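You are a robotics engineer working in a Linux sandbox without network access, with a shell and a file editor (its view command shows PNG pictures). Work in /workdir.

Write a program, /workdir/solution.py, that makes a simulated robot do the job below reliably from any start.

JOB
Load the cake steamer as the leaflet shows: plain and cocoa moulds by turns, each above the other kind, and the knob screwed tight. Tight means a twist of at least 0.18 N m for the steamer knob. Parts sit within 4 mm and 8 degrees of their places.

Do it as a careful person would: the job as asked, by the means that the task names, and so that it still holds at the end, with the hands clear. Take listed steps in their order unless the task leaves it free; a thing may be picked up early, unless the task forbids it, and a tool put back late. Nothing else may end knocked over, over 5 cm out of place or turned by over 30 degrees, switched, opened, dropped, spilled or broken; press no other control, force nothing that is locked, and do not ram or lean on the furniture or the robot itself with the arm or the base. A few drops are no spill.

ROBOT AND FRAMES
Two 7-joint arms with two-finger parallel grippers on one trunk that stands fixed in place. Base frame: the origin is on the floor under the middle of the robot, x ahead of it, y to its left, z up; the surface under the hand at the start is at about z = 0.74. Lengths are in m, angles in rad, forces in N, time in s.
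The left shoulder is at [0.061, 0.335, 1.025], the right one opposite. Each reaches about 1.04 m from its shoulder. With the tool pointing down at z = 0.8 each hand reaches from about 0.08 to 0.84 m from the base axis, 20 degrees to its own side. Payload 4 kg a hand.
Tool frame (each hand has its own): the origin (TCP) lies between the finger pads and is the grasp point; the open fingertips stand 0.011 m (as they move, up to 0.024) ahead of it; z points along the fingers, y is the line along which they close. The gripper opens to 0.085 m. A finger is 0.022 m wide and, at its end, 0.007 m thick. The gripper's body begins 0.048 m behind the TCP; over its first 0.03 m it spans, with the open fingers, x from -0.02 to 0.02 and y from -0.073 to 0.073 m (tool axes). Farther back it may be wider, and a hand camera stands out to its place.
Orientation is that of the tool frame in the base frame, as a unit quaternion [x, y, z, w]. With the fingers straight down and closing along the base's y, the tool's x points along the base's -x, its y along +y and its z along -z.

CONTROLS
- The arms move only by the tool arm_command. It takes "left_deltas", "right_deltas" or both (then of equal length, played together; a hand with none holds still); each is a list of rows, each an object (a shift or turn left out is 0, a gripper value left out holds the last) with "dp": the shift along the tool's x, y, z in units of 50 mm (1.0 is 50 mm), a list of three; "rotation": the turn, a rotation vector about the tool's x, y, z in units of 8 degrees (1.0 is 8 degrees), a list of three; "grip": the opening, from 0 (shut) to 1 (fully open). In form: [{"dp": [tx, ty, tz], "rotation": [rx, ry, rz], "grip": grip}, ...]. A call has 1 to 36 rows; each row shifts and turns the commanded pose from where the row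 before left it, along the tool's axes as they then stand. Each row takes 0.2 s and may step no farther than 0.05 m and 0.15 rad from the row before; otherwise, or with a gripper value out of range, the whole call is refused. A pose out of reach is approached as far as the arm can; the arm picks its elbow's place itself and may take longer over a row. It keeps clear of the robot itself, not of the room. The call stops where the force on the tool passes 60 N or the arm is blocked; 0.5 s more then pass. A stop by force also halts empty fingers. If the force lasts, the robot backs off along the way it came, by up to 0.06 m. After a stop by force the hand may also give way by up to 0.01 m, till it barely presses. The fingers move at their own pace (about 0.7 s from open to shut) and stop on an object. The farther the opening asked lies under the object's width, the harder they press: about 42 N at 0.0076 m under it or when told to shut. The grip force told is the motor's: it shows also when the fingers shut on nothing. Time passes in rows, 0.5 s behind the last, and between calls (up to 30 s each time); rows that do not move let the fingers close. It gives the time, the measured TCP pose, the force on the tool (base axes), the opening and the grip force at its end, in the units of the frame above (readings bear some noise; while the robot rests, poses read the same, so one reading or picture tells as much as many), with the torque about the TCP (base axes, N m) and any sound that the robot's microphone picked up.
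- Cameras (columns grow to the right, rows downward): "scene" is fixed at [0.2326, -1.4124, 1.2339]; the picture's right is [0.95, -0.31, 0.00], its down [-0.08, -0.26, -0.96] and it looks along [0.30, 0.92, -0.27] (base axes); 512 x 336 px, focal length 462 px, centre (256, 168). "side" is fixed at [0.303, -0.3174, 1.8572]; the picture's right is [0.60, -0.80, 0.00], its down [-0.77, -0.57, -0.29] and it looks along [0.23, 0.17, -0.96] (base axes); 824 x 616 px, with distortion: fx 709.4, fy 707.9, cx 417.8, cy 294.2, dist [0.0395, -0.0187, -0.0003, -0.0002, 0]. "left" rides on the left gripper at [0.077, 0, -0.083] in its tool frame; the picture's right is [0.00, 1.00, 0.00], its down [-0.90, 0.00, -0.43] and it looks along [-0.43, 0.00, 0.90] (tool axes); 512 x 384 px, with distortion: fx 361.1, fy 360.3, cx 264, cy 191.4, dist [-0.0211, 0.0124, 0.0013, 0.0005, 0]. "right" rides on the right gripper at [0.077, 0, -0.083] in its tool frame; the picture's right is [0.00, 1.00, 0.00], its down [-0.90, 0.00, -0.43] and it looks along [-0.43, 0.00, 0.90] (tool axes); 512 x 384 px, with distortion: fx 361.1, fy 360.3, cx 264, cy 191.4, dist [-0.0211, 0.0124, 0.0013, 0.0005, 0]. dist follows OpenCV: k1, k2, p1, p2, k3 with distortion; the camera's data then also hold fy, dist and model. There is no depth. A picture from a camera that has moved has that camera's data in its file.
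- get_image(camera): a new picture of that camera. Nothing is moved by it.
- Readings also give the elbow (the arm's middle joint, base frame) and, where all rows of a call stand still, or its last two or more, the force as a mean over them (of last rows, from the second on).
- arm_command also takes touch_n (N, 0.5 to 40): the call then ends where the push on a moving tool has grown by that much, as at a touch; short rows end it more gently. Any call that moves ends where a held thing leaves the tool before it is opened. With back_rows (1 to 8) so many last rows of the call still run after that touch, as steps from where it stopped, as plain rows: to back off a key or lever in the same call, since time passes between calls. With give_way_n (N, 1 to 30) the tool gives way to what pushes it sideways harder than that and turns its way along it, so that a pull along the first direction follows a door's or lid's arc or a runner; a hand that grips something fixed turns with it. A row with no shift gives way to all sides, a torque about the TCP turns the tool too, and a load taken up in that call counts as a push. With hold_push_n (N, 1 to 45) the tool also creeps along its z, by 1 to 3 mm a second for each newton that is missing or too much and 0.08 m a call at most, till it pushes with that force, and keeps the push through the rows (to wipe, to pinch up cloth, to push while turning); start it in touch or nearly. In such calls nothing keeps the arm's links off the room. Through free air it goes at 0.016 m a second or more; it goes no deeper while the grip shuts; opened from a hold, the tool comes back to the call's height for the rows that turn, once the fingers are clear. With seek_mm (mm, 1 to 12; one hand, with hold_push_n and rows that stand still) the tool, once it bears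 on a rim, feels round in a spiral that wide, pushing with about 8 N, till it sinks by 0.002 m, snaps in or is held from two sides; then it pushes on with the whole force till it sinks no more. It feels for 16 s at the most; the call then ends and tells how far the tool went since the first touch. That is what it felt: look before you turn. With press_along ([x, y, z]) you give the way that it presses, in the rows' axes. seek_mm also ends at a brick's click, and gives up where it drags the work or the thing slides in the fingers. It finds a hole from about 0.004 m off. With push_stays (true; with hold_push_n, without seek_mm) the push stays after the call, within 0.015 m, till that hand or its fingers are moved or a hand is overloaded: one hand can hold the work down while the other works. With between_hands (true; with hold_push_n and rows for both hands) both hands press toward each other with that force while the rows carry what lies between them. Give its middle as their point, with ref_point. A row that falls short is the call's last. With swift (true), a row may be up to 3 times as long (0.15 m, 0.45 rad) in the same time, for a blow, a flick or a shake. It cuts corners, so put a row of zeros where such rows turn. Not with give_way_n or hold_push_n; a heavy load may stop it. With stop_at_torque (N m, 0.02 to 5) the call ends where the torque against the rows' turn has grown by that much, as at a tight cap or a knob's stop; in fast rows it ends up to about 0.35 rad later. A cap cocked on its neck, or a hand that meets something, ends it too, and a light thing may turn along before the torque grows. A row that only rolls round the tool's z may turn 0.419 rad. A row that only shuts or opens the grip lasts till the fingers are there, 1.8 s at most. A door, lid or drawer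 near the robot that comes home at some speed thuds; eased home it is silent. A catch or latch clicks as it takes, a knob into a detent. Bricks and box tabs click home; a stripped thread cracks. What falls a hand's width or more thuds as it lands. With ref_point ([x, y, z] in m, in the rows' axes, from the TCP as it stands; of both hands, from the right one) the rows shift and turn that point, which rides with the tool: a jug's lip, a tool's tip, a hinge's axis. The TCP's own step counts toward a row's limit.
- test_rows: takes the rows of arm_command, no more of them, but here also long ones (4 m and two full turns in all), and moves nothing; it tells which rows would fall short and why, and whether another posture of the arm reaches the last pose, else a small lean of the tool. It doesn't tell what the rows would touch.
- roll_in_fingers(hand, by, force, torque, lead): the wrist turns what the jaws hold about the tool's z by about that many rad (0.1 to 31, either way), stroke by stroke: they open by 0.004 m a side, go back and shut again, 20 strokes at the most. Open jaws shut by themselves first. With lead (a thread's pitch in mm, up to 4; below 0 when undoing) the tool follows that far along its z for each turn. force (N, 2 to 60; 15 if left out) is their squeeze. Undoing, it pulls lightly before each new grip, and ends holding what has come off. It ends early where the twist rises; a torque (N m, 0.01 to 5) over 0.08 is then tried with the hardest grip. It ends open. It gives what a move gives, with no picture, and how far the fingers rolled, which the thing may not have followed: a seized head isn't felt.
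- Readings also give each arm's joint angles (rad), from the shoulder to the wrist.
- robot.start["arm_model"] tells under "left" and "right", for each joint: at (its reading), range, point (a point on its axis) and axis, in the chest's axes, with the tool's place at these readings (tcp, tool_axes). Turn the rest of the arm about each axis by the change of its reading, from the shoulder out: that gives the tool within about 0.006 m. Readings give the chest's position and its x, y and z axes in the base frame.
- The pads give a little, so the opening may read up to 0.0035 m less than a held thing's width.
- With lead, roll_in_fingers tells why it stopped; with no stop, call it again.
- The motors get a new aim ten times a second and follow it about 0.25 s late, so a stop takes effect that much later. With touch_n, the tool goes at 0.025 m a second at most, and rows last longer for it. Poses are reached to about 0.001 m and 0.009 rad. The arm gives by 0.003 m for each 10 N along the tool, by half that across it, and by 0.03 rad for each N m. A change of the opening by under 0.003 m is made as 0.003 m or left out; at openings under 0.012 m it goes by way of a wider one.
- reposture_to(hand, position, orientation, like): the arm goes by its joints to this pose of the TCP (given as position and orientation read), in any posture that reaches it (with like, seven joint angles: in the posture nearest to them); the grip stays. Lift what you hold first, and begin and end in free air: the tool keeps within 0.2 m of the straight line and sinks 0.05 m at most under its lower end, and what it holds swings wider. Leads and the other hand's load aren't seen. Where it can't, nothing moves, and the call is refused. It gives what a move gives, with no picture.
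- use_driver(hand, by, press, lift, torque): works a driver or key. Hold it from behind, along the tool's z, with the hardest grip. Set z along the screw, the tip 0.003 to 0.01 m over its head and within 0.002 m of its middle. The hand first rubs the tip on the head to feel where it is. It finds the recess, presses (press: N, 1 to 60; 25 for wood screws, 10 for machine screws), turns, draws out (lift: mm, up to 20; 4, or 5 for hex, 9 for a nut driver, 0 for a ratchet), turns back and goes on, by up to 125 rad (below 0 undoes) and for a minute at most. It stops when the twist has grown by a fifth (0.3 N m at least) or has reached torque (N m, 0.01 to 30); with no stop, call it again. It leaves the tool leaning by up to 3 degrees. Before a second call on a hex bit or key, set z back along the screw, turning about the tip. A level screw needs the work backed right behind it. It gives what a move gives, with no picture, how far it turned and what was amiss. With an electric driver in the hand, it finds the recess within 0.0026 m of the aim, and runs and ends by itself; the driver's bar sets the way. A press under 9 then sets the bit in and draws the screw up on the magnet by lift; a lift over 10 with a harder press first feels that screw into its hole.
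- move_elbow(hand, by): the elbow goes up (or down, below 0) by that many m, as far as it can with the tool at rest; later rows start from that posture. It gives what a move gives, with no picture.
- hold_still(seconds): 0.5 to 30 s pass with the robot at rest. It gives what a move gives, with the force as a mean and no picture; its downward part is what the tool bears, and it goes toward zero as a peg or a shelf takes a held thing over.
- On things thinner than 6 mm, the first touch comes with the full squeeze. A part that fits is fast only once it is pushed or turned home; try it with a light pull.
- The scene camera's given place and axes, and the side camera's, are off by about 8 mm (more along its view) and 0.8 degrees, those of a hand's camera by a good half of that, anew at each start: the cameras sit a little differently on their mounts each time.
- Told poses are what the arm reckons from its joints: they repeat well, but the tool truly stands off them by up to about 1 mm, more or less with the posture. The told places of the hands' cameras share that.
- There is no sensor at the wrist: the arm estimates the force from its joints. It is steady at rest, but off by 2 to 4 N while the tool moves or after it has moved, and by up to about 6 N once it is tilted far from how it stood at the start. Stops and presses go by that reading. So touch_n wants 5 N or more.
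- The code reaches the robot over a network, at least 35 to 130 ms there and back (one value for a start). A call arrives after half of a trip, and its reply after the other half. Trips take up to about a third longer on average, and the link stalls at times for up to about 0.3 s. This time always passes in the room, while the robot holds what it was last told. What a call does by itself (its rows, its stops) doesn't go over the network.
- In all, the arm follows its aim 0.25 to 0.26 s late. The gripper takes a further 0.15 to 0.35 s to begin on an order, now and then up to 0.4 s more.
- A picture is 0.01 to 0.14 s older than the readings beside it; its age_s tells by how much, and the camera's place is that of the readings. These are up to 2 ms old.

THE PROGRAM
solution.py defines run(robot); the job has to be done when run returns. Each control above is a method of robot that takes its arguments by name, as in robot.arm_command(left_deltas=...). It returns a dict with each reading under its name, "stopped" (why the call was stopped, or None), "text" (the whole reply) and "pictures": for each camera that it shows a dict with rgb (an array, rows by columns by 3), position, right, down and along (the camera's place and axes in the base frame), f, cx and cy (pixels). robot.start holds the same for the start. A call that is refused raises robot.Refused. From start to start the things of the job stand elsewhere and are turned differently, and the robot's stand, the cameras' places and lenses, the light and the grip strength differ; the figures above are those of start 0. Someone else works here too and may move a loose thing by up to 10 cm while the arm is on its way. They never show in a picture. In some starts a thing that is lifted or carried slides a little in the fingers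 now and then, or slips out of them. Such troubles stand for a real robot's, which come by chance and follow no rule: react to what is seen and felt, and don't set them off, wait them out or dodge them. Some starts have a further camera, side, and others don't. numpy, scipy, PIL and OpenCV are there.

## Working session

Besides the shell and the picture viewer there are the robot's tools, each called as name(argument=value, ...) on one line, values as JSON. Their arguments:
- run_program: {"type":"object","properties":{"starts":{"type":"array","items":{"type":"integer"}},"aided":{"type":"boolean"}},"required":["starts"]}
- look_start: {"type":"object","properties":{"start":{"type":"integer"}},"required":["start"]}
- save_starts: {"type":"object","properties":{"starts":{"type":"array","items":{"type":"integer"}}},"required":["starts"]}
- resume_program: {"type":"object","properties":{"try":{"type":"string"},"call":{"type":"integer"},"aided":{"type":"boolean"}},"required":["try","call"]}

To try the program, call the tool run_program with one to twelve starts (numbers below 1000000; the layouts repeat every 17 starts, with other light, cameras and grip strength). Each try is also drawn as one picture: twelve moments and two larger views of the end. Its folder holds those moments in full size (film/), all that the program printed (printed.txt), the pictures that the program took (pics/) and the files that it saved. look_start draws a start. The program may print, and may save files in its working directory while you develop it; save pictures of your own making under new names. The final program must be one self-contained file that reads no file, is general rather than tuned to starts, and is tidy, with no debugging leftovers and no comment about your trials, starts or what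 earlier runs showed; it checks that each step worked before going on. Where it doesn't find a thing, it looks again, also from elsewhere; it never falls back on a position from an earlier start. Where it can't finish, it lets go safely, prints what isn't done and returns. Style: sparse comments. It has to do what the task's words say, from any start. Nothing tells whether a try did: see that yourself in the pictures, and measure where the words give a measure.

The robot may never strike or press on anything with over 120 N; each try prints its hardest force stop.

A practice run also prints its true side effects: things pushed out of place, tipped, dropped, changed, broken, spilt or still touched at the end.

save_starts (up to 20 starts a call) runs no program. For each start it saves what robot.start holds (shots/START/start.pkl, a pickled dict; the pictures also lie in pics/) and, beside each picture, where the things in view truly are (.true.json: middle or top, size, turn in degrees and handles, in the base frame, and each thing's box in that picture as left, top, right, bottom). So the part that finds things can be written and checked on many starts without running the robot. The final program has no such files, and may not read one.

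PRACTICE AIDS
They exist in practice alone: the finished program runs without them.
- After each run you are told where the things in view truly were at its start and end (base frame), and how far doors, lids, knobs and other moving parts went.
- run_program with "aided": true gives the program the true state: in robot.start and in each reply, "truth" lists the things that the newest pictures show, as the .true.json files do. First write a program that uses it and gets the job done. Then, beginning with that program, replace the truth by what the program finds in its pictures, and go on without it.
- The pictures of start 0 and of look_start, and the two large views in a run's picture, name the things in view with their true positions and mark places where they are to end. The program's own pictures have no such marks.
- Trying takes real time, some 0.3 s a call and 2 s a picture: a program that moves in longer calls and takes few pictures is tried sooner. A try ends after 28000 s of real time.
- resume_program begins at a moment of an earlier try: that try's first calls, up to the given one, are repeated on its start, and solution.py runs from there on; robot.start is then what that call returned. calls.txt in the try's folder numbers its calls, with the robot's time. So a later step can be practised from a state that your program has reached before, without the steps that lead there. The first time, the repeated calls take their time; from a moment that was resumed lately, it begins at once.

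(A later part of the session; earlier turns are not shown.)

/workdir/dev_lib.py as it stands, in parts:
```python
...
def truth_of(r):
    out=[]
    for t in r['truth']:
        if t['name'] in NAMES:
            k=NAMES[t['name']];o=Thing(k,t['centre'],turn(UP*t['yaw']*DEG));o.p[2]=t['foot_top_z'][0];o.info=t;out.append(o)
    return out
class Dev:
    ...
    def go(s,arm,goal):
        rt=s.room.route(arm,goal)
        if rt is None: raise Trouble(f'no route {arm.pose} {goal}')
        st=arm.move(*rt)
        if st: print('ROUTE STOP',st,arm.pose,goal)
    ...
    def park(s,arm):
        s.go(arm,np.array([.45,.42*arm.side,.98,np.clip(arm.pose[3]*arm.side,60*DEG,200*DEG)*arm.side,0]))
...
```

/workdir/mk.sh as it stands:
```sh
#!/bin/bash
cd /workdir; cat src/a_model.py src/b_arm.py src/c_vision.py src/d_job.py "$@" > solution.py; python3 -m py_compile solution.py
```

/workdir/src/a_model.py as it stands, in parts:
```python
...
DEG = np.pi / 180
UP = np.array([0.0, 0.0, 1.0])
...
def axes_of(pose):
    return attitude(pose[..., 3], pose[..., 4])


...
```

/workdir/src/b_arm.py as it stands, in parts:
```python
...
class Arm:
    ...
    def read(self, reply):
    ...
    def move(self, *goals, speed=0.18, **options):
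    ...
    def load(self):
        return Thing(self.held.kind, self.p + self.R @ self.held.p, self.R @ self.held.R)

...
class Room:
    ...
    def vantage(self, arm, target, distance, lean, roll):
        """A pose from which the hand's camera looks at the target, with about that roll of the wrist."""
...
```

run_program(starts=[1,2,3,5,8,10,12,14], aided=true)

```text
start 1: the program ran to its end; ended at 72 s after 60 calls; force stops 0; side effects: none; picture: runs/016_start1/film.png
truly, at the start (base frame, m): steamer stand middle [0.685, -0.036, 0.834], turned 85.0 degrees; steamer tier middle [0.767, 0.305, 0.753], turned -90.0 degrees; drip cover middle [0.767, -0.335, 0.757], turned -90.0 degrees; spacer tube middle [0.756, 0.131, 0.761], turned 102.0 degrees; spacer tube middle [0.762, -0.212, 0.761], turned 99.0 degrees; grip sleeve middle [0.827, 0.165, 0.754], turned -90.0 degrees; plain batter mould middle [0.616, 0.281, 0.76], turned -93.0 degrees; cocoa batter mould middle [0.588, 0.174, 0.76], turned -29.0 degrees; cocoa batter mould middle [0.683, 0.176, 0.76], turned 11.0 degrees; plain batter mould middle [0.615, 0.355, 0.76], turned -90.0 degrees; cocoa batter mould middle [0.7, -0.198, 0.76], turned -90.0 degrees; plain batter mould middle [0.615, -0.385, 0.76], turned -90.0 degrees; plain batter mould middle [0.602, -0.312, 0.76], turned -163.0 degrees; cocoa batter mould middle [0.519, -0.175, 0.756], turned -47.0 degrees; steamer knob middle [0.834, -0.077, 0.749], turned -69.0 degrees; brown baking tray middle [0.715, -0.29, 0.746], turned -90.0 degrees
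truly, at the end (base frame, m): steamer stand middle [0.685, -0.036, 0.834], turned 85.0 degrees; steamer tier middle [0.767, 0.305, 0.753], turned -90.0 degrees; drip cover middle [0.767, -0.335, 0.757], turned -90.0 degrees; spacer tube middle [0.756, 0.131, 0.761], turned 102.0 degrees; spacer tube middle [0.762, -0.212, 0.761], turned 99.0 degrees; grip sleeve middle [0.827, 0.165, 0.754], turned -90.0 degrees; plain batter mould middle [0.616, 0.281, 0.76], turned -93.0 degrees; cocoa batter mould middle [0.588, 0.174, 0.76], turned -29.0 degrees; cocoa batter mould middle [0.683, 0.176, 0.76], turned 11.0 degrees; plain batter mould middle [0.615, 0.355, 0.76], turned -90.0 degrees; cocoa batter mould middle [0.7, -0.198, 0.76], turned -90.0 degrees; plain batter mould middle [0.615, -0.385, 0.76], turned -90.0 degrees; plain batter mould middle [0.602, -0.312, 0.76], turned -163.0 degrees; cocoa batter mould middle [0.519, -0.175, 0.756], turned -47.0 degrees; steamer knob middle [0.834, -0.077, 0.749], turned -69.0 degrees; brown baking tray middle [0.715, -0.29, 0.746], turned -90.0 degrees
left find [ 0.6  -0.07  1.06] [ 94. -15.] [-0.1  1.6  0.9]
left cal [ 0.61 -0.03  0.94] [-1. 10.] [0.4 1.2 2.3]
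left cal [ 0.62 -0.07  0.94] [29. 10.] [0.3 1.5 1.9]
left cal [ 0.69 -0.    0.99] [ 89. -25.] [-0.2  1.4  1.2]
left cal [ 0.66 -0.02  0.99] [149. -25.] [-0.1  0.9  0.1]
left cal [ 0.66 -0.05  0.99] [209. -25.] [-0.1  1.4 -1.1]
left survey [0.72 0.07 0.95] [ 95. -25.] [-0.2  1.3  1.2]
left survey [0.72 0.2  0.95] [ 95. -25.] [-0.2  1.4  1.4]
left survey [0.71 0.32 0.95] [106. -25.] [-0.2  1.3  1.5]
left survey [0.71 0.44 0.95] [117. -25.] [-0.2  1.3  1.5]
left survey [0.48 0.44 0.95] [120. -25.] [-0.4  1.   1.8]
left survey [0.49 0.33 0.95] [105. -25.] [-0.3  1.   1.7]
left survey [0.5  0.2  0.95] [ 89. -25.] [-0.2  1.   1.6]
left survey [0.51 0.07 0.95] [ 76. -25.] [-0.2  1.   1.5]
right find [ 0.59 -0.03  1.06] [-62. -15.] [0.2 1.7 1.4]
right cal [ 0.61 -0.03  0.94] [-4. 10.] [0.7 1.2 2.1]
right cal [0.63 0.02 0.94] [-44.  10.] [0.6 1.5 1.6]
right cal [ 0.69 -0.07  0.99] [-84. -25.] [0.2 1.5 1.3]
right cal [ 0.66 -0.05  0.99] [-154.  -25.] [ 0.2  0.8 -0.1]
right cal [ 0.66 -0.01  0.99] [-224.  -25.] [ 0.2  1.5 -1.4]
right survey [ 0.72 -0.14  0.95] [-91. -25.] [0.2 1.4 1.3]
right survey [ 0.71 -0.27  0.95] [-101.  -25.] [0.2 1.3 1.3]
right survey [ 0.71 -0.4   0.95] [-113.  -25.] [0.1 1.3 1.3]
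right survey [ 0.7  -0.51  0.95] [-123.  -25.] [0.1 1.3 1.3]
right survey [ 0.48 -0.51  0.95] [-129.  -25.] [-0.   0.9  1.4]
right survey [ 0.49 -0.4   0.95] [-114.  -25.] [-0.   0.9  1.4]
right survey [ 0.5  -0.27  0.95] [-97. -25.] [0.  0.9 1.4]
right survey [ 0.5  -0.14  0.95] [-82. -25.] [0.1 1.  1.3]

start 2: the program ran to its end; ended at 72 s after 60 calls; force stops 0; side effects: none; picture: runs/016_start2/film.png
truly, at the start (base frame, m): steamer stand middle [0.622, -0.062, 0.834], turned 81.0 degrees; steamer tier middle [0.656, 0.275, 0.753], turned -91.0 degrees; drip cover middle [0.667, -0.385, 0.757], turned -90.0 degrees; spacer tube middle [0.669, 0.123, 0.761], turned 114.0 degrees; spacer tube middle [0.673, -0.218, 0.761], turned 160.0 degrees; grip sleeve middle [0.73, 0.14, 0.754], turned -96.0 degrees; plain batter mould middle [0.503, 0.239, 0.76], turned -91.0 degrees; cocoa batter mould middle [0.501, 0.149, 0.76], turned -91.0 degrees; cocoa batter mould middle [0.586, 0.14, 0.76], turned -91.0 degrees; plain batter mould middle [0.495, 0.313, 0.76], turned 162.0 degrees; cocoa batter mould middle [0.609, -0.227, 0.76], turned -122.0 degrees; plain batter mould middle [0.515, -0.435, 0.76], turned -90.0 degrees; plain batter mould middle [0.534, -0.326, 0.76], turned -85.0 degrees; cocoa batter mould middle [0.379, -0.242, 0.756], turned -1.0 degrees; steamer knob middle [0.727, -0.245, 0.753], turned -90.0 degrees; black baking tray middle [0.603, 0.232, 0.746], turned -91.0 degrees
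truly, at the end (base frame, m): steamer stand middle [0.622, -0.062, 0.834], turned 81.0 degrees; steamer tier middle [0.656, 0.275, 0.753], turned -91.0 degrees; drip cover middle [0.667, -0.385, 0.757], turned -90.0 degrees; spacer tube middle [0.669, 0.123, 0.761], turned 114.0 degrees; spacer tube middle [0.673, -0.218, 0.761], turned 160.0 degrees; grip sleeve middle [0.73, 0.14, 0.754], turned -96.0 degrees; plain batter mould middle [0.503, 0.239, 0.76], turned -91.0 degrees; cocoa batter mould middle [0.501, 0.149, 0.76], turned -91.0 degrees; cocoa batter mould middle [0.586, 0.14, 0.76], turned -91.0 degrees; plain batter mould middle [0.495, 0.313, 0.76], turned 162.0 degrees; cocoa batter mould middle [0.609, -0.227, 0.76], turned -122.0 degrees; plain batter mould middle [0.515, -0.435, 0.76], turned -90.0 degrees; plain batter mould middle [0.534, -0.326, 0.76], turned -85.0 degrees; cocoa batter mould middle [0.379, -0.242, 0.756], turned -1.0 degrees; steamer knob middle [0.727, -0.245, 0.753], turned -90.0 degrees; checked tea towel middle [0.607, 0.475, 0.762], its own corners [[0.524, 0.546, 0.745], [0.524, 0.414, 0.745], [0.679, 0.406, 0.78], [0.649, 0.546, 0.746]], 21% lying open
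left find [ 0.6  -0.07  1.06] [ 94. -15.] [0.3 1.6 0.8]
left cal [ 0.54 -0.05  0.94] [-5. 10.] [0.7 1.3 2.1]
left cal [ 0.56 -0.11  0.94] [35. 10.] [0.6 1.5 1.5]
left cal [ 0.63 -0.03  0.99] [ 75. -25.] [0.2 1.5 1.2]
left cal [ 0.6  -0.04  0.99] [145. -25.] [ 0.3  0.8 -0.2]
left cal [ 0.6  -0.08  0.99] [215. -25.] [ 0.3  1.5 -1.4]
left survey [0.72 0.04 0.95] [ 94. -25.] [0.2 1.4 1.1]
left survey [0.72 0.17 0.95] [ 93. -25.] [0.2 1.4 1.3]
left survey [0.71 0.3  0.95] [104. -25.] [0.2 1.3 1.3]
left survey [0.71 0.42 0.95] [115. -25.] [0.2 1.3 1.3]
left survey [0.49 0.42 0.95] [117. -25.] [0.  0.9 1.4]
left survey [0.49 0.3  0.95] [101. -25.] [0.  0.9 1.4]
left survey [0.5  0.17 0.95] [ 86. -25.] [0.1 1.  1.3]
left survey [0.51 0.04 0.95] [ 73. -25.] [0.2 1.1 1.2]
right find [ 0.59 -0.03  1.06] [-62. -15.] [0.1 1.7 1.5]
right cal [ 0.54 -0.06  0.94] [-4. 10.] [0.5 1.1 2.1]
right cal [0.59 0.01 0.94] [-64.  10.] [0.4 1.5 1.2]
right cal [ 0.63 -0.09  0.99] [-84. -25.] [-0.1  1.3  1.4]
right cal [ 0.59 -0.08  0.99] [-154.  -25.] [0.  0.7 0. ]
right cal [ 0.6  -0.04  0.99] [-224.  -25.] [ 0.1  1.3 -1.4]
right survey [ 0.72 -0.16  0.95] [-93. -25.] [0.  1.4 1.3]
right survey [ 0.71 -0.29  0.95] [-104.  -25.] [-0.   1.3  1.4]
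right survey [ 0.71 -0.42  0.95] [-115.  -25.] [-0.   1.3  1.4]
right survey [ 0.7  -0.54  0.95] [-125.  -25.] [-0.1  1.4  1.4]
right survey [ 0.48 -0.54  0.95] [-132.  -25.] [-0.2  1.   1.6]
right survey [ 0.49 -0.42  0.95] [-117.  -25.] [-0.2  0.9  1.6]
right survey [ 0.49 -0.29  0.95] [-101.  -25.] [-0.1  0.9  1.5]
right survey [ 0.5  -0.16  0.95] [-85. -25.] [-0.1  1.   1.4]

start 3: the program ran to its end; ended at 76 s after 60 calls; force stops 0; side effects: none; picture: runs/016_start3/film.png
truly, at the start (base frame, m): steamer stand middle [0.651, -0.077, 0.834], turned 81.0 degrees; steamer tier middle [0.667, 0.255, 0.753], turned -90.0 degrees; drip cover middle [0.667, -0.385, 0.757], turned -90.0 degrees; spacer tube middle [0.665, 0.104, 0.761], turned -57.0 degrees; spacer tube middle [0.67, -0.245, 0.761], turned -90.0 degrees; grip sleeve middle [0.727, 0.1, 0.754], turned -179.0 degrees; plain batter mould middle [0.515, 0.215, 0.76], turned -90.0 degrees; cocoa batter mould middle [0.5, 0.095, 0.76], turned -170.0 degrees; cocoa batter mould middle [0.597, 0.092, 0.76], turned -113.0 degrees; plain batter mould middle [0.515, 0.305, 0.76], turned -90.0 degrees; cocoa batter mould middle [0.6, -0.248, 0.76], turned -90.0 degrees; plain batter mould middle [0.515, -0.435, 0.76], turned -90.0 degrees; plain batter mould middle [0.528, -0.347, 0.76], turned -36.0 degrees; cocoa batter mould middle [0.407, -0.23, 0.756], turned 110.0 degrees; steamer knob middle [0.739, -0.231, 0.753], turned 147.0 degrees; brown baking tray middle [0.615, -0.34, 0.746], turned -90.0 degrees
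truly, at the end (base frame, m): steamer stand middle [0.651, -0.077, 0.834], turned 81.0 degrees; steamer tier middle [0.667, 0.255, 0.753], turned -90.0 degrees; drip cover middle [0.667, -0.385, 0.757], turned -90.0 degrees; spacer tube middle [0.665, 0.104, 0.761], turned -57.0 degrees; spacer tube middle [0.67, -0.245, 0.761], turned -90.0 degrees; grip sleeve middle [0.727, 0.1, 0.754], turned -179.0 degrees; plain batter mould middle [0.515, 0.215, 0.76], turned -90.0 degrees; cocoa batter mould middle [0.5, 0.095, 0.76], turned -170.0 degrees; cocoa batter mould middle [0.597, 0.092, 0.76], turned -113.0 degrees; plain batter mould middle [0.515, 0.305, 0.76], turned -90.0 degrees; cocoa batter mould middle [0.6, -0.248, 0.76], turned -90.0 degrees; plain batter mould middle [0.515, -0.435, 0.76], turned -90.0 degrees; plain batter mould middle [0.528, -0.347, 0.76], turned -36.0 degrees; cocoa batter mould middle [0.407, -0.23, 0.756], turned 110.0 degrees; steamer knob middle [0.739, -0.231, 0.753], turned 147.0 degrees; checked tea towel middle [0.607, 0.474, 0.762], its own corners [[0.524, 0.546, 0.745], [0.524, 0.413, 0.745], [0.68, 0.406, 0.78], [0.65, 0.546, 0.746]], 21% lying open
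left find [ 0.6  -0.07  1.06] [ 94. -15.] [0.4 1.6 0.7]
left cal [ 0.57 -0.07  0.94] [-5. 10.] [0.8 1.4 2.1]
left cal [ 0.58 -0.11  0.94] [25. 10.] [0.8 1.6 1.7]
left cal [ 0.65 -0.05  0.99] [ 85. -25.] [0.4 1.4 1. ]
left cal [ 0.62 -0.06  0.99] [145. -25.] [ 0.4  0.9 -0.3]
left cal [ 0.62 -0.09  0.99] [205. -25.] [ 0.4  1.4 -1.3]
left survey [0.72 0.03 0.95] [ 93. -25.] [0.4 1.4 1.1]
left survey [0.72 0.16 0.95] [ 92. -25.] [0.4 1.4 1.2]
left survey [0.71 0.28 0.95] [103. -25.] [0.3 1.3 1.2]
left survey [0.71 0.4  0.95] [113. -25.] [0.3 1.3 1.2]
left survey [0.49 0.4  0.95] [115. -25.] [0.2 0.9 1.2]
left survey [0.49 0.28 0.95] [ 99. -25.] [0.2 0.9 1.2]
left survey [0.5  0.16 0.95] [ 84. -25.] [0.3 1.  1.2]
left survey [0.51 0.02 0.95] [ 72. -25.] [0.3 1.1 1.1]
right find [ 0.59 -0.03  1.06] [-62. -15.] [0.1 1.7 1.5]
right cal [ 0.57 -0.07  0.94] [-6. 10.] [0.5 1.1 2.2]
right cal [ 0.62 -0.01  0.94] [-66.  10.] [0.4 1.6 1.3]
right cal [ 0.65 -0.11  0.99] [-86. -25.] [-0.1  1.3  1.4]
right cal [ 0.62 -0.09  0.99] [-156.  -25.] [0.  0.7 0. ]
right cal [ 0.63 -0.05  0.99] [-226.  -25.] [ 0.1  1.3 -1.3]
right survey [ 0.72 -0.18  0.95] [-94. -25.] [0.  1.4 1.4]
right survey [ 0.71 -0.31  0.95] [-105.  -25.] [-0.   1.3  1.4]
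right survey [ 0.71 -0.44  0.95] [-116.  -25.] [-0.1  1.3  1.4]
right survey [ 0.7  -0.55  0.95] [-126.  -25.] [-0.1  1.4  1.4]
right survey [ 0.48 -0.55  0.95] [-134.  -25.] [-0.2  1.   1.6]
right survey [ 0.48 -0.44  0.95] [-119.  -25.] [-0.2  0.9  1.6]
right survey [ 0.49 -0.31  0.95] [-102.  -25.] [-0.2  0.9  1.6]
right survey [ 0.5  -0.18  0.95] [-87. -25.] [-0.1  1.   1.5]

start 5: the program ran to its end; ended at 77 s after 60 calls; force stops 0; side effects: none; picture: runs/016_start5/film.png
truly, at the start (base frame, m): steamer stand middle [0.65, -0.001, 0.834], turned -89.0 degrees; steamer tier middle [0.717, 0.305, 0.753], turned -90.0 degrees; drip cover middle [0.717, -0.335, 0.757], turned -90.0 degrees; spacer tube middle [0.728, 0.166, 0.761], turned 83.0 degrees; spacer tube middle [0.72, -0.195, 0.761], turned -90.0 degrees; grip sleeve middle [0.775, 0.134, 0.754], turned -116.0 degrees; plain batter mould middle [0.565, 0.265, 0.76], turned -90.0 degrees; cocoa batter mould middle [0.557, 0.14, 0.76], turned -97.0 degrees; cocoa batter mould middle [0.65, 0.168, 0.76], turned -90.0 degrees; plain batter mould middle [0.56, 0.371, 0.76], turned -59.0 degrees; cocoa batter mould middle [0.65, -0.198, 0.76], turned -90.0 degrees; plain batter mould middle [0.56, -0.41, 0.76], turned -58.0 degrees; plain batter mould middle [0.543, -0.328, 0.76], turned 0.0 degrees; cocoa batter mould middle [0.565, -0.205, 0.76], turned -90.0 degrees; steamer knob middle [0.791, -0.067, 0.749], turned 140.0 degrees; black baking tray middle [0.665, 0.26, 0.746], turned -90.0 degrees
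truly, at the end (base frame, m): steamer stand middle [0.65, -0.001, 0.834], turned -89.0 degrees; steamer tier middle [0.717, 0.305, 0.753], turned -90.0 degrees; drip cover middle [0.717, -0.335, 0.757], turned -90.0 degrees; spacer tube middle [0.728, 0.166, 0.761], turned 83.0 degrees; spacer tube middle [0.72, -0.195, 0.761], turned -90.0 degrees; grip sleeve middle [0.775, 0.134, 0.754], turned -116.0 degrees; plain batter mould middle [0.565, 0.265, 0.76], turned -90.0 degrees; cocoa batter mould middle [0.557, 0.14, 0.76], turned -97.0 degrees; cocoa batter mould middle [0.65, 0.168, 0.76], turned -90.0 degrees; plain batter mould middle [0.56, 0.371, 0.76], turned -59.0 degrees; cocoa batter mould middle [0.65, -0.198, 0.76], turned -90.0 degrees; plain batter mould middle [0.56, -0.41, 0.76], turned -58.0 degrees; plain batter mould middle [0.543, -0.328, 0.76], turned 0.0 degrees; cocoa batter mould middle [0.565, -0.205, 0.76], turned -90.0 degrees; steamer knob middle [0.791, -0.067, 0.749], turned 140.0 degrees; checked tea towel middle [0.657, 0.524, 0.762], its own corners [[0.574, 0.596, 0.745], [0.574, 0.463, 0.745], [0.73, 0.456, 0.78], [0.7, 0.596, 0.746]], 21% lying open
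left find [ 0.6  -0.07  1.06] [ 94. -15.] [0.3 1.6 0.8]
left cal [ 0.57 -0.    0.94] [ 0. 10.] [0.7 1.2 2.1]
left cal [ 0.6  -0.06  0.94] [50. 10.] [0.6 1.6 1.4]
left cal [0.66 0.03 0.99] [ 80. -25.] [0.1 1.4 1.3]
left cal [0.62 0.01 0.99] [150. -25.] [ 0.2  0.8 -0.1]
left cal [ 0.63 -0.02  0.99] [220. -25.] [ 0.2  1.4 -1.4]
left survey [0.72 0.1  0.95] [ 88. -25.] [0.2 1.5 1.3]
left survey [0.72 0.23 0.95] [ 98. -25.] [0.2 1.3 1.3]
left survey [0.71 0.36 0.95] [109. -25.] [0.1 1.3 1.3]
left survey [0.7  0.48 0.95] [120. -25.] [0.1 1.3 1.3]
left survey [0.48 0.48 0.95] [125. -25.] [-0.   0.9  1.4]
left survey [0.49 0.36 0.95] [109. -25.] [-0.   0.9  1.4]
left survey [0.5  0.23 0.95] [ 93. -25.] [0.  0.9 1.4]
left survey [0.51 0.1  0.95] [ 79. -25.] [0.1 1.  1.3]
right find [ 0.59 -0.03  1.06] [-62. -15.] [-0.2  1.7  1.6]
right cal [ 0.57 -0.    0.94] [-0. 10.] [0.2 1.1 2.4]
right cal [0.6  0.06 0.94] [-50.  10.] [0.1 1.5 1.6]
right cal [ 0.66 -0.03  0.99] [-80. -25.] [-0.3  1.5  1.5]
right cal [ 0.62 -0.02  0.99] [-150.  -25.] [-0.2  0.8  0.2]
right cal [0.63 0.02 0.99] [-220.  -25.] [-0.2  1.4 -1.2]
right survey [ 0.72 -0.1   0.95] [-88. -25.] [-0.3  1.5  1.4]
right survey [ 0.72 -0.23  0.95] [-99. -25.] [-0.3  1.3  1.5]
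right survey [ 0.71 -0.36  0.95] [-110.  -25.] [-0.4  1.3  1.5]
right survey [ 0.7  -0.48  0.95] [-120.  -25.] [-0.4  1.4  1.5]
right survey [ 0.48 -0.48  0.95] [-125.  -25.] [-0.5  1.   1.8]
right survey [ 0.49 -0.36  0.95] [-109.  -25.] [-0.4  1.   1.8]
right survey [ 0.5  -0.23  0.95] [-93. -25.] [-0.4  1.   1.7]
right survey [ 0.51 -0.1   0.95] [-79. -25.] [-0.3  1.   1.6]

start 8: the program ran to its end; ended at 68 s after 60 calls; force stops 0; side effects: none; picture: runs/016_start8/film.png
truly, at the start (base frame, m): steamer stand middle [0.627, 0.032, 0.834], turned -73.0 degrees; steamer tier middle [0.767, 0.355, 0.753], turned -90.0 degrees; drip cover middle [0.767, -0.285, 0.757], turned -90.0 degrees; spacer tube middle [0.77, 0.215, 0.761], turned -90.0 degrees; spacer tube middle [0.781, -0.131, 0.761], turned -69.0 degrees; grip sleeve middle [0.842, 0.237, 0.754], turned -121.0 degrees; plain batter mould middle [0.593, 0.322, 0.76], turned 108.0 degrees; cocoa batter mould middle [0.615, 0.225, 0.76], turned -90.0 degrees; cocoa batter mould middle [0.7, 0.218, 0.76], turned -90.0 degrees; plain batter mould middle [0.615, 0.405, 0.76], turned -90.0 degrees; cocoa batter mould middle [0.716, -0.149, 0.76], turned 73.0 degrees; plain batter mould middle [0.593, -0.359, 0.76], turned 5.0 degrees; plain batter mould middle [0.615, -0.245, 0.76], turned -90.0 degrees; cocoa batter mould middle [0.499, -0.13, 0.756], turned 52.0 degrees; steamer knob middle [0.827, -0.145, 0.753], turned -90.0 degrees; brown baking tray middle [0.715, -0.24, 0.746], turned -90.0 degrees
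truly, at the end (base frame, m): steamer stand middle [0.627, 0.032, 0.834], turned -73.0 degrees; steamer tier middle [0.767, 0.355, 0.753], turned -90.0 degrees; drip cover middle [0.767, -0.285, 0.757], turned -90.0 degrees; spacer tube middle [0.77, 0.215, 0.761], turned -90.0 degrees; spacer tube middle [0.781, -0.131, 0.761], turned -69.0 degrees; grip sleeve middle [0.842, 0.237, 0.754], turned -121.0 degrees; plain batter mould middle [0.593, 0.322, 0.76], turned 108.0 degrees; cocoa batter mould middle [0.615, 0.225, 0.76], turned -90.0 degrees; cocoa batter mould middle [0.7, 0.218, 0.76], turned -90.0 degrees; plain batter mould middle [0.615, 0.405, 0.76], turned -90.0 degrees; cocoa batter mould middle [0.716, -0.149, 0.76], turned 73.0 degrees; plain batter mould middle [0.593, -0.359, 0.76], turned 5.0 degrees; plain batter mould middle [0.615, -0.245, 0.76], turned -90.0 degrees; cocoa batter mould middle [0.499, -0.13, 0.756], turned 52.0 degrees; steamer knob middle [0.827, -0.145, 0.753], turned -90.0 degrees; brown baking tray middle [0.715, -0.24, 0.746], turned -90.0 degrees
ROUTE STOP fell short [ 0.5546      0.0565      1.0604      1.07095709 -0.17304533] [ 0.60153736 -0.0696996   1.06330837  1.64867854 -0.26179939]
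left find [ 0.6  -0.07  1.06] [ 94. -15.] [0.9 1.8 1.1]
ROUTE STOP fell short [ 0.5546      0.0564      1.0595      1.06378385 -0.17297768] [0.54900438 0.02949674 0.93986954 0.03208382 0.17453293]
left cal [0.55 0.03 0.94] [ 2. 10.] [0.9 1.8 1.1]
ROUTE STOP fell short [ 0.5558      0.0559      1.0584      1.06378385 -0.17297768] [ 0.59017007 -0.03679782  0.93986954  1.07928137  0.17453293]
left cal [ 0.59 -0.04  0.94] [62. 10.] [0.9 1.8 1.1]
left cal [0.63 0.06 0.99] [ 82. -25.] [0.9 1.5 0.9]
left cal [0.6  0.05 0.99] [152. -25.] [ 1.   1.  -0.7]
ROUTE STOP fell short [ 0.6008      0.0344      0.9939      3.11055792 -0.43366895] [ 0.60312972  0.0106288   0.99427504  3.87180817 -0.43633231]
left cal [0.6  0.01 0.99] [222. -25.] [ 1.4  1.5 -1.3]
left survey [0.72 0.13 0.95] [ 91. -25.] [1.3 1.7 1. ]
left survey [0.71 0.26 0.95] [101. -25.] [1.3 1.7 0.8]
left survey [0.71 0.39 0.95] [112. -25.] [1.3 1.7 0.8]
left survey [0.7  0.51 0.95] [123. -25.] [1.3 1.7 0.9]
left survey [0.48 0.51 0.95] [129. -25.] [1.1 1.6 0.4]
left survey [0.49 0.39 0.95] [114. -25.] [1.1 1.6 0.4]
left survey [0.5  0.26 0.95] [ 97. -25.] [1.1 1.5 0.4]
left survey [0.5  0.13 0.95] [ 82. -25.] [1.1 1.5 0.5]
right find [ 0.59 -0.03  1.06] [-62. -15.] [0.1 1.7 1.5]
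right cal [0.55 0.03 0.94] [ 3. 10.] [0.5 1.2 2.2]
right cal [0.57 0.09 0.94] [-47.  10.] [0.4 1.6 1.5]
right cal [0.63 0.   0.99] [-77. -25.] [-0.   1.4  1.3]
right cal [0.6  0.01 0.99] [-147.  -25.] [ 0.   0.8 -0. ]
right cal [0.6  0.05 0.99] [-217.  -25.] [ 0.1  1.4 -1.3]
right survey [ 0.72 -0.07  0.95] [-96. -25.] [0.  1.3 1.2]
right survey [ 0.72 -0.2   0.95] [-96. -25.] [-0.   1.3  1.4]
right survey [ 0.71 -0.33  0.95] [-107.  -25.] [-0.   1.3  1.4]
right survey [ 0.71 -0.45  0.95] [-117.  -25.] [-0.1  1.3  1.4]
right survey [ 0.48 -0.45  0.95] [-121.  -25.] [-0.2  0.9  1.6]
right survey [ 0.49 -0.33  0.95] [-105.  -25.] [-0.2  0.9  1.6]
right survey [ 0.5  -0.2   0.95] [-89. -25.] [-0.1  1.   1.5]
right survey [ 0.51 -0.07  0.95] [-76. -25.] [-0.   1.   1.4]

start 10: the program ran to its end; ended at 83 s after 60 calls; force stops 0; side effects: none; picture: runs/016_start10/film.png
truly, at the start (base frame, m): steamer stand middle [0.601, -0.125, 0.834], turned -94.0 degrees; steamer tier middle [0.667, 0.205, 0.753], turned -90.0 degrees; drip cover middle [0.657, -0.44, 0.757], turned -87.0 degrees; spacer tube middle [0.678, 0.089, 0.761], turned 7.0 degrees; spacer tube middle [0.689, -0.297, 0.761], turned -77.0 degrees; grip sleeve middle [0.737, 0.002, 0.75], turned -107.0 degrees; plain batter mould middle [0.515, 0.165, 0.76], turned -90.0 degrees; cocoa batter mould middle [0.515, 0.075, 0.76], turned -90.0 degrees; cocoa batter mould middle [0.611, 0.05, 0.76], turned 44.0 degrees; plain batter mould middle [0.525, 0.242, 0.76], turned -31.0 degrees; cocoa batter mould middle [0.582, -0.307, 0.76], turned -87.0 degrees; plain batter mould middle [0.483, -0.506, 0.76], turned 173.0 degrees; plain batter mould middle [0.486, -0.395,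 0.76], turned -173.0 degrees; cocoa batter mould middle [0.498, -0.319, 0.76], turned -87.0 degrees; steamer knob middle [0.737, -0.186, 0.749], turned 73.0 degrees; brown baking tray middle [0.603, -0.398, 0.746], turned -87.0 degrees
truly, at the end (base frame, m): steamer stand middle [0.601, -0.125, 0.834], turned -94.0 degrees; steamer tier middle [0.667, 0.205, 0.753], turned -90.0 degrees; drip cover middle [0.657, -0.44, 0.757], turned -87.0 degrees; spacer tube middle [0.678, 0.089, 0.761], turned 7.0 degrees; spacer tube middle [0.689, -0.297, 0.761], turned -77.0 degrees; grip sleeve middle [0.737, 0.002, 0.75], turned -107.0 degrees; plain batter mould middle [0.515, 0.165, 0.76], turned -90.0 degrees; cocoa batter mould middle [0.515, 0.075, 0.76], turned -90.0 degrees; cocoa batter mould middle [0.611, 0.05, 0.76], turned 44.0 degrees; plain batter mould middle [0.525, 0.242, 0.76], turned -31.0 degrees; cocoa batter mould middle [0.582, -0.307, 0.76], turned -87.0 degrees; plain batter mould middle [0.483, -0.506, 0.76], turned 173.0 degrees; plain batter mould middle [0.486, -0.395, 0.76], turned -173.0 degrees; cocoa batter mould middle [0.498, -0.319, 0.76], turned -87.0 degrees; steamer knob middle [0.737, -0.186, 0.749], turned 73.0 degrees; checked tea towel middle [0.607, 0.425, 0.762], its own corners [[0.524, 0.496, 0.745], [0.524, 0.364, 0.745], [0.679, 0.356, 0.78], [0.649, 0.496, 0.746]], 21% lying open
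left find [ 0.6  -0.07  1.06] [ 94. -15.] [0.  1.6 0.9]
left cal [ 0.52 -0.11  0.94] [-10.  10.] [0.5 1.2 2.2]
left cal [ 0.53 -0.15  0.94] [20. 10.] [0.5 1.5 1.8]
left cal [ 0.61 -0.09  0.99] [ 80. -25.] [-0.   1.4  1.2]
left cal [ 0.58 -0.1   0.99] [140. -25.] [ 0.   0.8 -0. ]
left cal [ 0.57 -0.14  0.99] [200. -25.] [ 0.1  1.3 -1.2]
left survey [ 0.71 -0.02  0.95] [ 99. -25.] [-0.   1.3  1. ]
left survey [0.72 0.11 0.95] [ 88. -25.] [-0.   1.4  1.4]
left survey [0.72 0.24 0.95] [ 99. -25.] [-0.1  1.3  1.4]
left survey [0.71 0.36 0.95] [109. -25.] [-0.1  1.3  1.4]
left survey [0.49 0.36 0.95] [109. -25.] [-0.2  0.9  1.6]
left survey [0.5  0.24 0.95] [ 94. -25.] [-0.2  1.   1.6]
left survey [0.51 0.11 0.95] [ 79. -25.] [-0.1  1.   1.5]
left survey [ 0.51 -0.03  0.95] [ 68. -25.] [0.  1.1 1.4]
right find [ 0.59 -0.03  1.06] [-62. -15.] [0.3 1.7 1.4]
right cal [ 0.52 -0.11  0.94] [-9. 10.] [0.7 1.1 2. ]
right cal [ 0.57 -0.05  0.94] [-69.  10.] [0.6 1.4 1.1]
right cal [ 0.6  -0.16  0.99] [-89. -25.] [0.1 1.2 1.3]
right cal [ 0.57 -0.14  0.99] [-159.  -25.] [ 0.2  0.7 -0.1]
right cal [ 0.58 -0.1   0.99] [-229.  -25.] [ 0.4  1.2 -1.6]
right survey [ 0.72 -0.23  0.95] [-98. -25.] [0.2 1.3 1.2]
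right survey [ 0.71 -0.36  0.95] [-109.  -25.] [0.2 1.3 1.2]
right survey [ 0.7  -0.48  0.95] [-120.  -25.] [0.2 1.3 1.3]
right survey [ 0.7  -0.6   0.95] [-130.  -25.] [0.2 1.4 1.3]
right survey [ 0.48 -0.6   0.95] [-139.  -25.] [0.1 1.  1.3]
right survey [ 0.48 -0.48  0.95] [-125.  -25.] [0.1 0.9 1.3]
right survey [ 0.49 -0.36  0.95] [-109.  -25.] [0.1 0.9 1.3]
right survey [ 0.5  -0.23  0.95] [-92. -25.] [0.1 1.  1.3]

start 12: the program ran to its end; ended at 76 s after 60 calls; force stops 0; side effects: none; picture: runs/016_start12/film.png
truly, at the start (base frame, m): steamer stand middle [0.625, -0.013, 0.834], turned -98.0 degrees; steamer tier middle [0.667, 0.305, 0.753], turned -90.0 degrees; drip cover middle [0.667, -0.335, 0.757], turned -90.0 degrees; spacer tube middle [0.681, 0.15, 0.761], turned -43.0 degrees; spacer tube middle [0.677, -0.224, 0.761], turned 93.0 degrees; grip sleeve middle [0.727, 0.165, 0.754], turned -90.0 degrees; plain batter mould middle [0.515, 0.265, 0.76], turned -90.0 degrees; cocoa batter mould middle [0.515, 0.175, 0.76], turned -90.0 degrees; cocoa batter mould middle [0.618, 0.147, 0.76], turned 123.0 degrees; plain batter mould middle [0.515, 0.355, 0.76], turned -90.0 degrees; cocoa batter mould middle [0.6, -0.198, 0.76], turned -90.0 degrees; plain batter mould middle [0.496, -0.404, 0.76], turned 149.0 degrees; plain batter mould middle [0.5, -0.292, 0.76], turned -79.0 degrees; cocoa batter mould middle [0.52, -0.175, 0.76], turned 99.0 degrees; steamer knob middle [0.727, -0.195, 0.753], turned -90.0 degrees; black baking tray middle [0.615, 0.26, 0.746], turned -90.0 degrees
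truly, at the end (base frame, m): steamer stand middle [0.625, -0.013, 0.834], turned -98.0 degrees; steamer tier middle [0.667, 0.305, 0.753], turned -90.0 degrees; drip cover middle [0.667, -0.335, 0.757], turned -90.0 degrees; spacer tube middle [0.681, 0.15, 0.761], turned -43.0 degrees; spacer tube middle [0.677, -0.224, 0.761], turned 93.0 degrees; grip sleeve middle [0.727, 0.165, 0.754], turned -90.0 degrees; plain batter mould middle [0.515, 0.265, 0.76], turned -90.0 degrees; cocoa batter mould middle [0.515, 0.175, 0.76], turned -90.0 degrees; cocoa batter mould middle [0.618, 0.147, 0.76], turned 123.0 degrees; plain batter mould middle [0.515, 0.355, 0.76], turned -90.0 degrees; cocoa batter mould middle [0.6, -0.198, 0.76], turned -90.0 degrees; plain batter mould middle [0.496, -0.404, 0.76], turned 149.0 degrees; plain batter mould middle [0.5, -0.292, 0.76], turned -79.0 degrees; cocoa batter mould middle [0.52, -0.175, 0.76], turned 99.0 degrees; steamer knob middle [0.727, -0.195, 0.753], turned -90.0 degrees; checked tea towel middle [0.607, 0.524, 0.762], its own corners [[0.524, 0.596, 0.745], [0.524, 0.463, 0.745], [0.68, 0.456, 0.78], [0.65, 0.596, 0.746]], 21% lying open
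left find [ 0.6  -0.07  1.06] [ 94. -15.] [-0.   1.6  0.9]
left cal [ 0.55 -0.01  0.94] [-2. 10.] [0.4 1.1 2.3]
left cal [ 0.57 -0.07  0.94] [48. 10.] [0.3 1.5 1.5]
left cal [0.63 0.02 0.99] [ 78. -25.] [-0.1  1.4  1.4]
left cal [0.6  0.   0.99] [148. -25.] [-0.1  0.8  0.1]
left cal [ 0.6  -0.03  0.99] [218. -25.] [-0.   1.4 -1.3]
left survey [0.72 0.09 0.95] [ 87. -25.] [-0.1  1.5  1.4]
left survey [0.72 0.22 0.95] [ 97. -25.] [-0.2  1.3  1.4]
left survey [0.71 0.35 0.95] [108. -25.] [-0.2  1.3  1.4]
left survey [0.7  0.47 0.95] [119. -25.] [-0.2  1.3  1.5]
left survey [0.48 0.46 0.95] [123. -25.] [-0.4  1.   1.7]
left survey [0.49 0.35 0.95] [108. -25.] [-0.3  1.   1.7]
left survey [0.5  0.22 0.95] [ 91. -25.] [-0.2  1.   1.6]
left survey [0.51 0.09 0.95] [ 78. -25.] [-0.1  1.   1.5]
right find [ 0.59 -0.03  1.06] [-62. -15.] [-0.1  1.7  1.6]
right cal [ 0.55 -0.01  0.94] [-0. 10.] [0.3 1.1 2.3]
right cal [0.59 0.05 0.94] [-60.  10.] [0.2 1.5 1.4]
right cal [ 0.63 -0.04  0.99] [-80. -25.] [-0.3  1.4  1.5]
right cal [ 0.6  -0.03  0.99] [-150.  -25.] [-0.2  0.7  0.2]
right cal [0.6  0.01 0.99] [-220.  -25.] [-0.2  1.4 -1.2]
right survey [ 0.72 -0.12  0.95] [-89. -25.] [-0.3  1.4  1.4]
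right survey [ 0.71 -0.24  0.95] [-100.  -25.] [-0.3  1.3  1.5]
right survey [ 0.71 -0.37  0.95] [-111.  -25.] [-0.3  1.3  1.5]
right survey [ 0.7  -0.49  0.95] [-121.  -25.] [-0.4  1.3  1.5]
right survey [ 0.48 -0.49  0.95] [-126.  -25.] [-0.4  1.   1.8]
right survey [ 0.49 -0.37  0.95] [-111.  -25.] [-0.4  1.   1.8]
right survey [ 0.5  -0.25  0.95] [-94. -25.] [-0.3  1.   1.7]
right survey [ 0.51 -0.11  0.95] [-80. -25.] [-0.3  1.   1.6]

start 14: the program ran to its end; ended at 77 s after 60 calls; force stops 0; side effects: none; picture: runs/016_start14/film.png
truly, at the start (base frame, m): steamer stand middle [0.619, -0.061, 0.834], turned 84.0 degrees; steamer tier middle [0.717, 0.255, 0.753], turned -90.0 degrees; drip cover middle [0.717, -0.385, 0.757], turned -90.0 degrees; spacer tube middle [0.72, 0.115, 0.761], turned -90.0 degrees; spacer tube middle [0.726, -0.228, 0.761], turned 147.0 degrees; grip sleeve middle [0.777, 0.094, 0.754], turned 123.0 degrees; plain batter mould middle [0.556, 0.232, 0.76], turned 9.0 degrees; cocoa batter mould middle [0.544, 0.131, 0.76], turned -35.0 degrees; cocoa batter mould middle [0.66, 0.099, 0.76], turned 132.0 degrees; plain batter mould middle [0.565, 0.305, 0.76], turned -90.0 degrees; cocoa batter mould middle [0.65, -0.248, 0.76], turned -90.0 degrees; plain batter mould middle [0.579, -0.445, 0.76], turned -95.0 degrees; plain batter mould middle [0.552, -0.34, 0.76], turned 38.0 degrees; cocoa batter mould middle [0.555, -0.245, 0.76], turned -65.0 degrees; steamer knob middle [0.787, -0.232, 0.753], turned -55.0 degrees; black baking tray middle [0.665, 0.21, 0.746], turned -90.0 degrees
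truly, at the end (base frame, m): steamer stand middle [0.619, -0.061, 0.834], turned 84.0 degrees; steamer tier middle [0.717, 0.255, 0.753], turned -90.0 degrees; drip cover middle [0.717, -0.385, 0.757], turned -90.0 degrees; spacer tube middle [0.72, 0.115, 0.761], turned -90.0 degrees; spacer tube middle [0.726, -0.228, 0.761], turned 147.0 degrees; grip sleeve middle [0.777, 0.094, 0.754], turned 123.0 degrees; plain batter mould middle [0.556, 0.232, 0.76], turned 9.0 degrees; cocoa batter mould middle [0.544, 0.131, 0.76], turned -35.0 degrees; cocoa batter mould middle [0.66, 0.099, 0.76], turned 132.0 degrees; plain batter mould middle [0.565, 0.305, 0.76], turned -90.0 degrees; cocoa batter mould middle [0.65, -0.248, 0.76], turned -90.0 degrees; plain batter mould middle [0.579, -0.445, 0.76], turned -95.0 degrees; plain batter mould middle [0.552, -0.34, 0.76], turned 38.0 degrees; cocoa batter mould middle [0.555, -0.245, 0.76], turned -65.0 degrees; steamer knob middle [0.787, -0.232, 0.753], turned -55.0 degrees; checked tea towel middle [0.657, 0.475, 0.762], its own corners [[0.574, 0.546, 0.745], [0.574, 0.414, 0.745], [0.729, 0.406, 0.78], [0.699, 0.546, 0.746]], 21% lying open
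left find [ 0.6  -0.07  1.06] [ 94. -15.] [0.4 1.6 0.7]
left cal [ 0.54 -0.05  0.94] [-5. 10.] [0.8 1.3 2.1]
left cal [ 0.55 -0.11  0.94] [35. 10.] [0.7 1.5 1.5]
left cal [ 0.63 -0.03  0.99] [ 75. -25.] [0.3 1.5 1.2]
left cal [ 0.59 -0.04  0.99] [145. -25.] [ 0.3  0.8 -0.2]
left cal [ 0.59 -0.08  0.99] [215. -25.] [ 0.3  1.5 -1.4]
left survey [0.72 0.04 0.95] [ 94. -25.] [0.3 1.4 1.1]
left survey [0.72 0.17 0.95] [ 93. -25.] [0.3 1.4 1.2]
left survey [0.71 0.3  0.95] [104. -25.] [0.2 1.3 1.2]
left survey [0.71 0.42 0.95] [115. -25.] [0.2 1.3 1.2]
left survey [0.49 0.42 0.95] [117. -25.] [0.1 0.9 1.3]
left survey [0.49 0.3  0.95] [101. -25.] [0.1 0.9 1.3]
left survey [0.5  0.17 0.95] [ 86. -25.] [0.2 1.  1.2]
left survey [0.51 0.04 0.95] [ 73. -25.] [0.3 1.1 1.2]
right find [ 0.59 -0.03  1.06] [-62. -15.] [0.1 1.7 1.5]
right cal [ 0.54 -0.06  0.94] [-4. 10.] [0.5 1.1 2.1]
right cal [0.58 0.01 0.94] [-64.  10.] [0.4 1.5 1.2]
right cal [ 0.62 -0.09  0.99] [-84. -25.] [-0.1  1.3  1.4]
right cal [ 0.59 -0.08  0.99] [-154.  -25.] [-0.   0.7  0. ]
right cal [ 0.6  -0.04  0.99] [-224.  -25.] [ 0.1  1.3 -1.4]
right survey [ 0.72 -0.16  0.95] [-93. -25.] [0.  1.4 1.3]
right survey [ 0.71 -0.29  0.95] [-104.  -25.] [-0.   1.3  1.4]
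right survey [ 0.71 -0.42  0.95] [-115.  -25.] [-0.1  1.3  1.4]
right survey [ 0.7  -0.54  0.95] [-125.  -25.] [-0.1  1.4  1.4]
right survey [ 0.48 -0.53  0.95] [-132.  -25.] [-0.2  1.   1.6]
right survey [ 0.49 -0.42  0.95] [-117.  -25.] [-0.2  0.9  1.6]
right survey [ 0.49 -0.29  0.95] [-100.  -25.] [-0.2  0.9  1.6]
right survey [ 0.5  -0.16  0.95] [-85. -25.] [-0.1  1.   1.5]
```

```bash
cd /workdir
python3 - <<'E'
import pickle
r=pickle.load(open('/workdir/shots/8/start.pkl','rb'));print(r['left_joint angles'],r['left_elbow'],r['right_joint angles'],r['right_elbow'])
E
cat > dev_t.py <<'E'

def run(robot):
    s=Dev(robot);a=s.arms[0];room=s.room
    room.stand=st=[t for t in truth_of(robot.start) if t.kind=='stand'][0]
    def say(tag): print(tag,a.reply['t'],a.p,a.reply['left_joint angles'],a.reply['left_elbow'],[l for l in a.reply['text'].split('\n') if not l.startswith(('left_','right_','chest','t:','left joints'))])
    s.park(s.arms[1])
    q=room.vantage(a,np.array([.6,-.05,.77]),.4,-15*DEG,90*DEG);a.move(q);say('find')
    for i in range(2): a.read(robot.move_elbow(hand='left',by=.3));say('elbow')
    a.aim=(a.p,a.R);a.move(q);say('find')
    a.read(robot.move_elbow(hand='left',by=.3));say('elbow')
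    s.go(a,room.vantage(a,st.p+UP*.032,.33,-25*DEG,250*DEG));say('250')
    a.read(robot.move_elbow(hand='left',by=.3));say('elbow')
E
./mk.sh dev_lib.py dev_t.py
```

```text
[2.344, -0.731, 1.48, 1.583, 0.73, 1.621, 2.293] [0.261, 0.52, 1.342] [-0.065, 0.539, -0.716, 1.314, 0.349, 1.412, 2.51] [0.272, -0.3508, 1.3878]
```

run_program(starts=[8], aided=true)

```text
start 8: the program ran to its end; ended at 15 s after 8 calls; force stops 0; side effects: none; picture: runs/017_start8/film.png
truly, at the start (base frame, m): steamer stand middle [0.627, 0.032, 0.834], turned -73.0 degrees; steamer tier middle [0.767, 0.355, 0.753], turned -90.0 degrees; drip cover middle [0.767, -0.285, 0.757], turned -90.0 degrees; spacer tube middle [0.77, 0.215, 0.761], turned -90.0 degrees; spacer tube middle [0.781, -0.131, 0.761], turned -69.0 degrees; grip sleeve middle [0.842, 0.237, 0.754], turned -121.0 degrees; plain batter mould middle [0.593, 0.322, 0.76], turned 108.0 degrees; cocoa batter mould middle [0.615, 0.225, 0.76], turned -90.0 degrees; cocoa batter mould middle [0.7, 0.218, 0.76], turned -90.0 degrees; plain batter mould middle [0.615, 0.405, 0.76], turned -90.0 degrees; cocoa batter mould middle [0.716, -0.149, 0.76], turned 73.0 degrees; plain batter mould middle [0.593, -0.359, 0.76], turned 5.0 degrees; plain batter mould middle [0.615, -0.245, 0.76], turned -90.0 degrees; cocoa batter mould middle [0.499, -0.13, 0.756], turned 52.0 degrees; steamer knob middle [0.827, -0.145, 0.753], turned -90.0 degrees; brown baking tray middle [0.715, -0.24, 0.746], turned -90.0 degrees
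truly, at the end (base frame, m): steamer stand middle [0.627, 0.032, 0.834], turned -73.0 degrees; steamer tier middle [0.767, 0.355, 0.753], turned -90.0 degrees; drip cover middle [0.767, -0.285, 0.757], turned -90.0 degrees; spacer tube middle [0.77, 0.215, 0.761], turned -90.0 degrees; spacer tube middle [0.781, -0.131, 0.761], turned -69.0 degrees; grip sleeve middle [0.842, 0.237, 0.754], turned -121.0 degrees; plain batter mould middle [0.593, 0.322, 0.76], turned 108.0 degrees; cocoa batter mould middle [0.615, 0.225, 0.76], turned -90.0 degrees; cocoa batter mould middle [0.7, 0.218, 0.76], turned -90.0 degrees; plain batter mould middle [0.615, 0.405, 0.76], turned -90.0 degrees; cocoa batter mould middle [0.716, -0.149, 0.76], turned 73.0 degrees; plain batter mould middle [0.593, -0.359, 0.76], turned 5.0 degrees; plain batter mould middle [0.615, -0.245, 0.76], turned -90.0 degrees; cocoa batter mould middle [0.499, -0.13, 0.756], turned 52.0 degrees; steamer knob middle [0.827, -0.145, 0.753], turned -90.0 degrees; brown baking tray middle [0.715, -0.24, 0.746], turned -90.0 degrees
find 5.6 [0.5551 0.056  1.0606] [3.063, -0.991, 1.576, 0.946, 0.923, 1.81, 1.079] [0.4081, 0.3461, 1.261] ['left hand out of reach, approached as far as the arm can: row 10 (row 10: joint 1 at its end (1 is at the shoulder); short by 0.025 m and 0.105 rad)']
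elbow 6.7 [0.555  0.056  1.0614] [3.061, -0.946, 1.677, 0.949, 0.838, 1.765, 1.117] [0.3982, 0.3449, 1.2758] ['left hand out of reach, approached as far as the arm can: row 1']
elbow 7.7 [0.5549 0.0559 1.061 ] [3.061, -0.948, 1.677, 0.949, 0.838, 1.765, 1.117] [0.3982, 0.3449, 1.2758] ['left hand out of reach, approached as far as the arm can: row 1']
find 8.5 [0.5565 0.0552 1.061 ] [3.06, -0.949, 1.676, 0.944, 0.834, 1.761, 1.107] [0.398, 0.3461, 1.275] ['left hand out of reach, approached as far as the arm can: row 1 (row 1: joint 1 at its end (1 is at the shoulder); short by 0.025 m and 0.105 rad)']
elbow 9.4 [0.5565 0.0554 1.061 ] [3.058, -0.949, 1.676, 0.946, 0.834, 1.761, 1.107] [0.398, 0.3461, 1.275] ['left hand out of reach, approached as far as the arm can: row 1']
ROUTE STOP fell short [ 0.5885      0.0256      1.0165      2.96832668 -0.3574822 ] [ 0.60312972  0.0106288   0.99427504  3.87180817 -0.43633231]
250 13.6 [0.5885 0.0256 1.0165] [3.058, -0.97, 1.587, 1.36, 1.3, 1.518, -1.121] [0.4029, 0.3469, 1.2679] ['left hand out of reach, approached as far as the arm can: row 17 (row 17: joint 1 at its end (1 is at the shoulder); short by 0.003 m and 0.087 rad)']
elbow 14.6 [0.5885 0.026  1.0167] [3.058, -0.927, 1.655, 1.36, 1.243, 1.466, -1.101] [0.3931, 0.3449, 1.2829] ['left hand out of reach, approached as far as the arm can: row 1']
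```

```bash
cd /workdir && python3 - <<'E'
import pickle
for s in range(17):
    r=pickle.load(open(f'/workdir/shots/{s}/start.pkl','rb'));print(s,r['left_joint angles'][:3],r['right_joint angles'][:3],end=' | ')
E
cat > dev_t.py <<'E'

def run(robot):
    s=Dev(robot)
    for a in s.arms:
        n=a.name
        def say(tag): print(tag,a.reply['t'],a.p,a.reply[n+'_joint angles'],a.reply[n+'_elbow'],[l for l in a.reply['text'].split('\n') if not l.startswith(('left_','right_','chest','t:','left joints','right joints'))])
        for q,like in(([.40,.44*a.side,1.04,100*DEG*a.side,0],[-.3,.16,0,1.7,0,1.28,1.7]),):
            q=np.array(q)
            try: a.read(robot.reposture_to(hand=n,position=q[:3].tolist(),orientation=Rotation.from_matrix(axes_of(q)).as_quat().tolist(),like=like));say('ok')
            except robot.Refused as e: print('refused',e)
E
./mk.sh dev_lib.py dev_t.py
```

```text
0 [0.169, 0.318, -0.466] [-0.26, 0.494, -0.824] | 1 [-0.112, 0.318, -0.414] [-0.328, 0.524, -0.986] | 2 [-0.553, 0.323, -1.189] [-0.185, 0.298, -0.815] | 3 [-0.541, 0.435, -1.381] [-0.22, 0.279, -0.801] | 4 [-0.031, 0.164, -0.442] [-0.164, 0.311, -0.789] | 5 [-0.63, 0.426, -1.117] [0.328, 0.375, -0.328] | 6 [0.037, 0.225, -0.45] [0.033, 0.311, -0.606] | 7 [0.058, 0.195, -0.398] [-0.159, 0.321, -0.791] | 8 [2.344, -0.731, 1.48] [-0.065, 0.539, -0.716] | 9 [0.005, 0.267, -0.565] [-0.38, 0.503, -1.005] | 10 [-0.056, 0.305, -0.684] [-0.426, 0.539, -1.126] | 11 [-0.243, 0.365, -0.609] [0.164, 0.323, -0.471] | 12 [-0.204, 0.38, -0.565] [0.284, 0.37, -0.398] | 13 [-0.262, 0.41, -0.688] [0.103, 0.346, -0.569] | 14 [-0.677, 0.569, -1.328] [-0.122, 0.325, -0.771] | 15 [-0.155, 0.295, -0.414] [-0.106, 0.297, -0.721] | 16 [-0.595, 0.428, -1.093] [0.185, 0.356, -0.475] | 
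```

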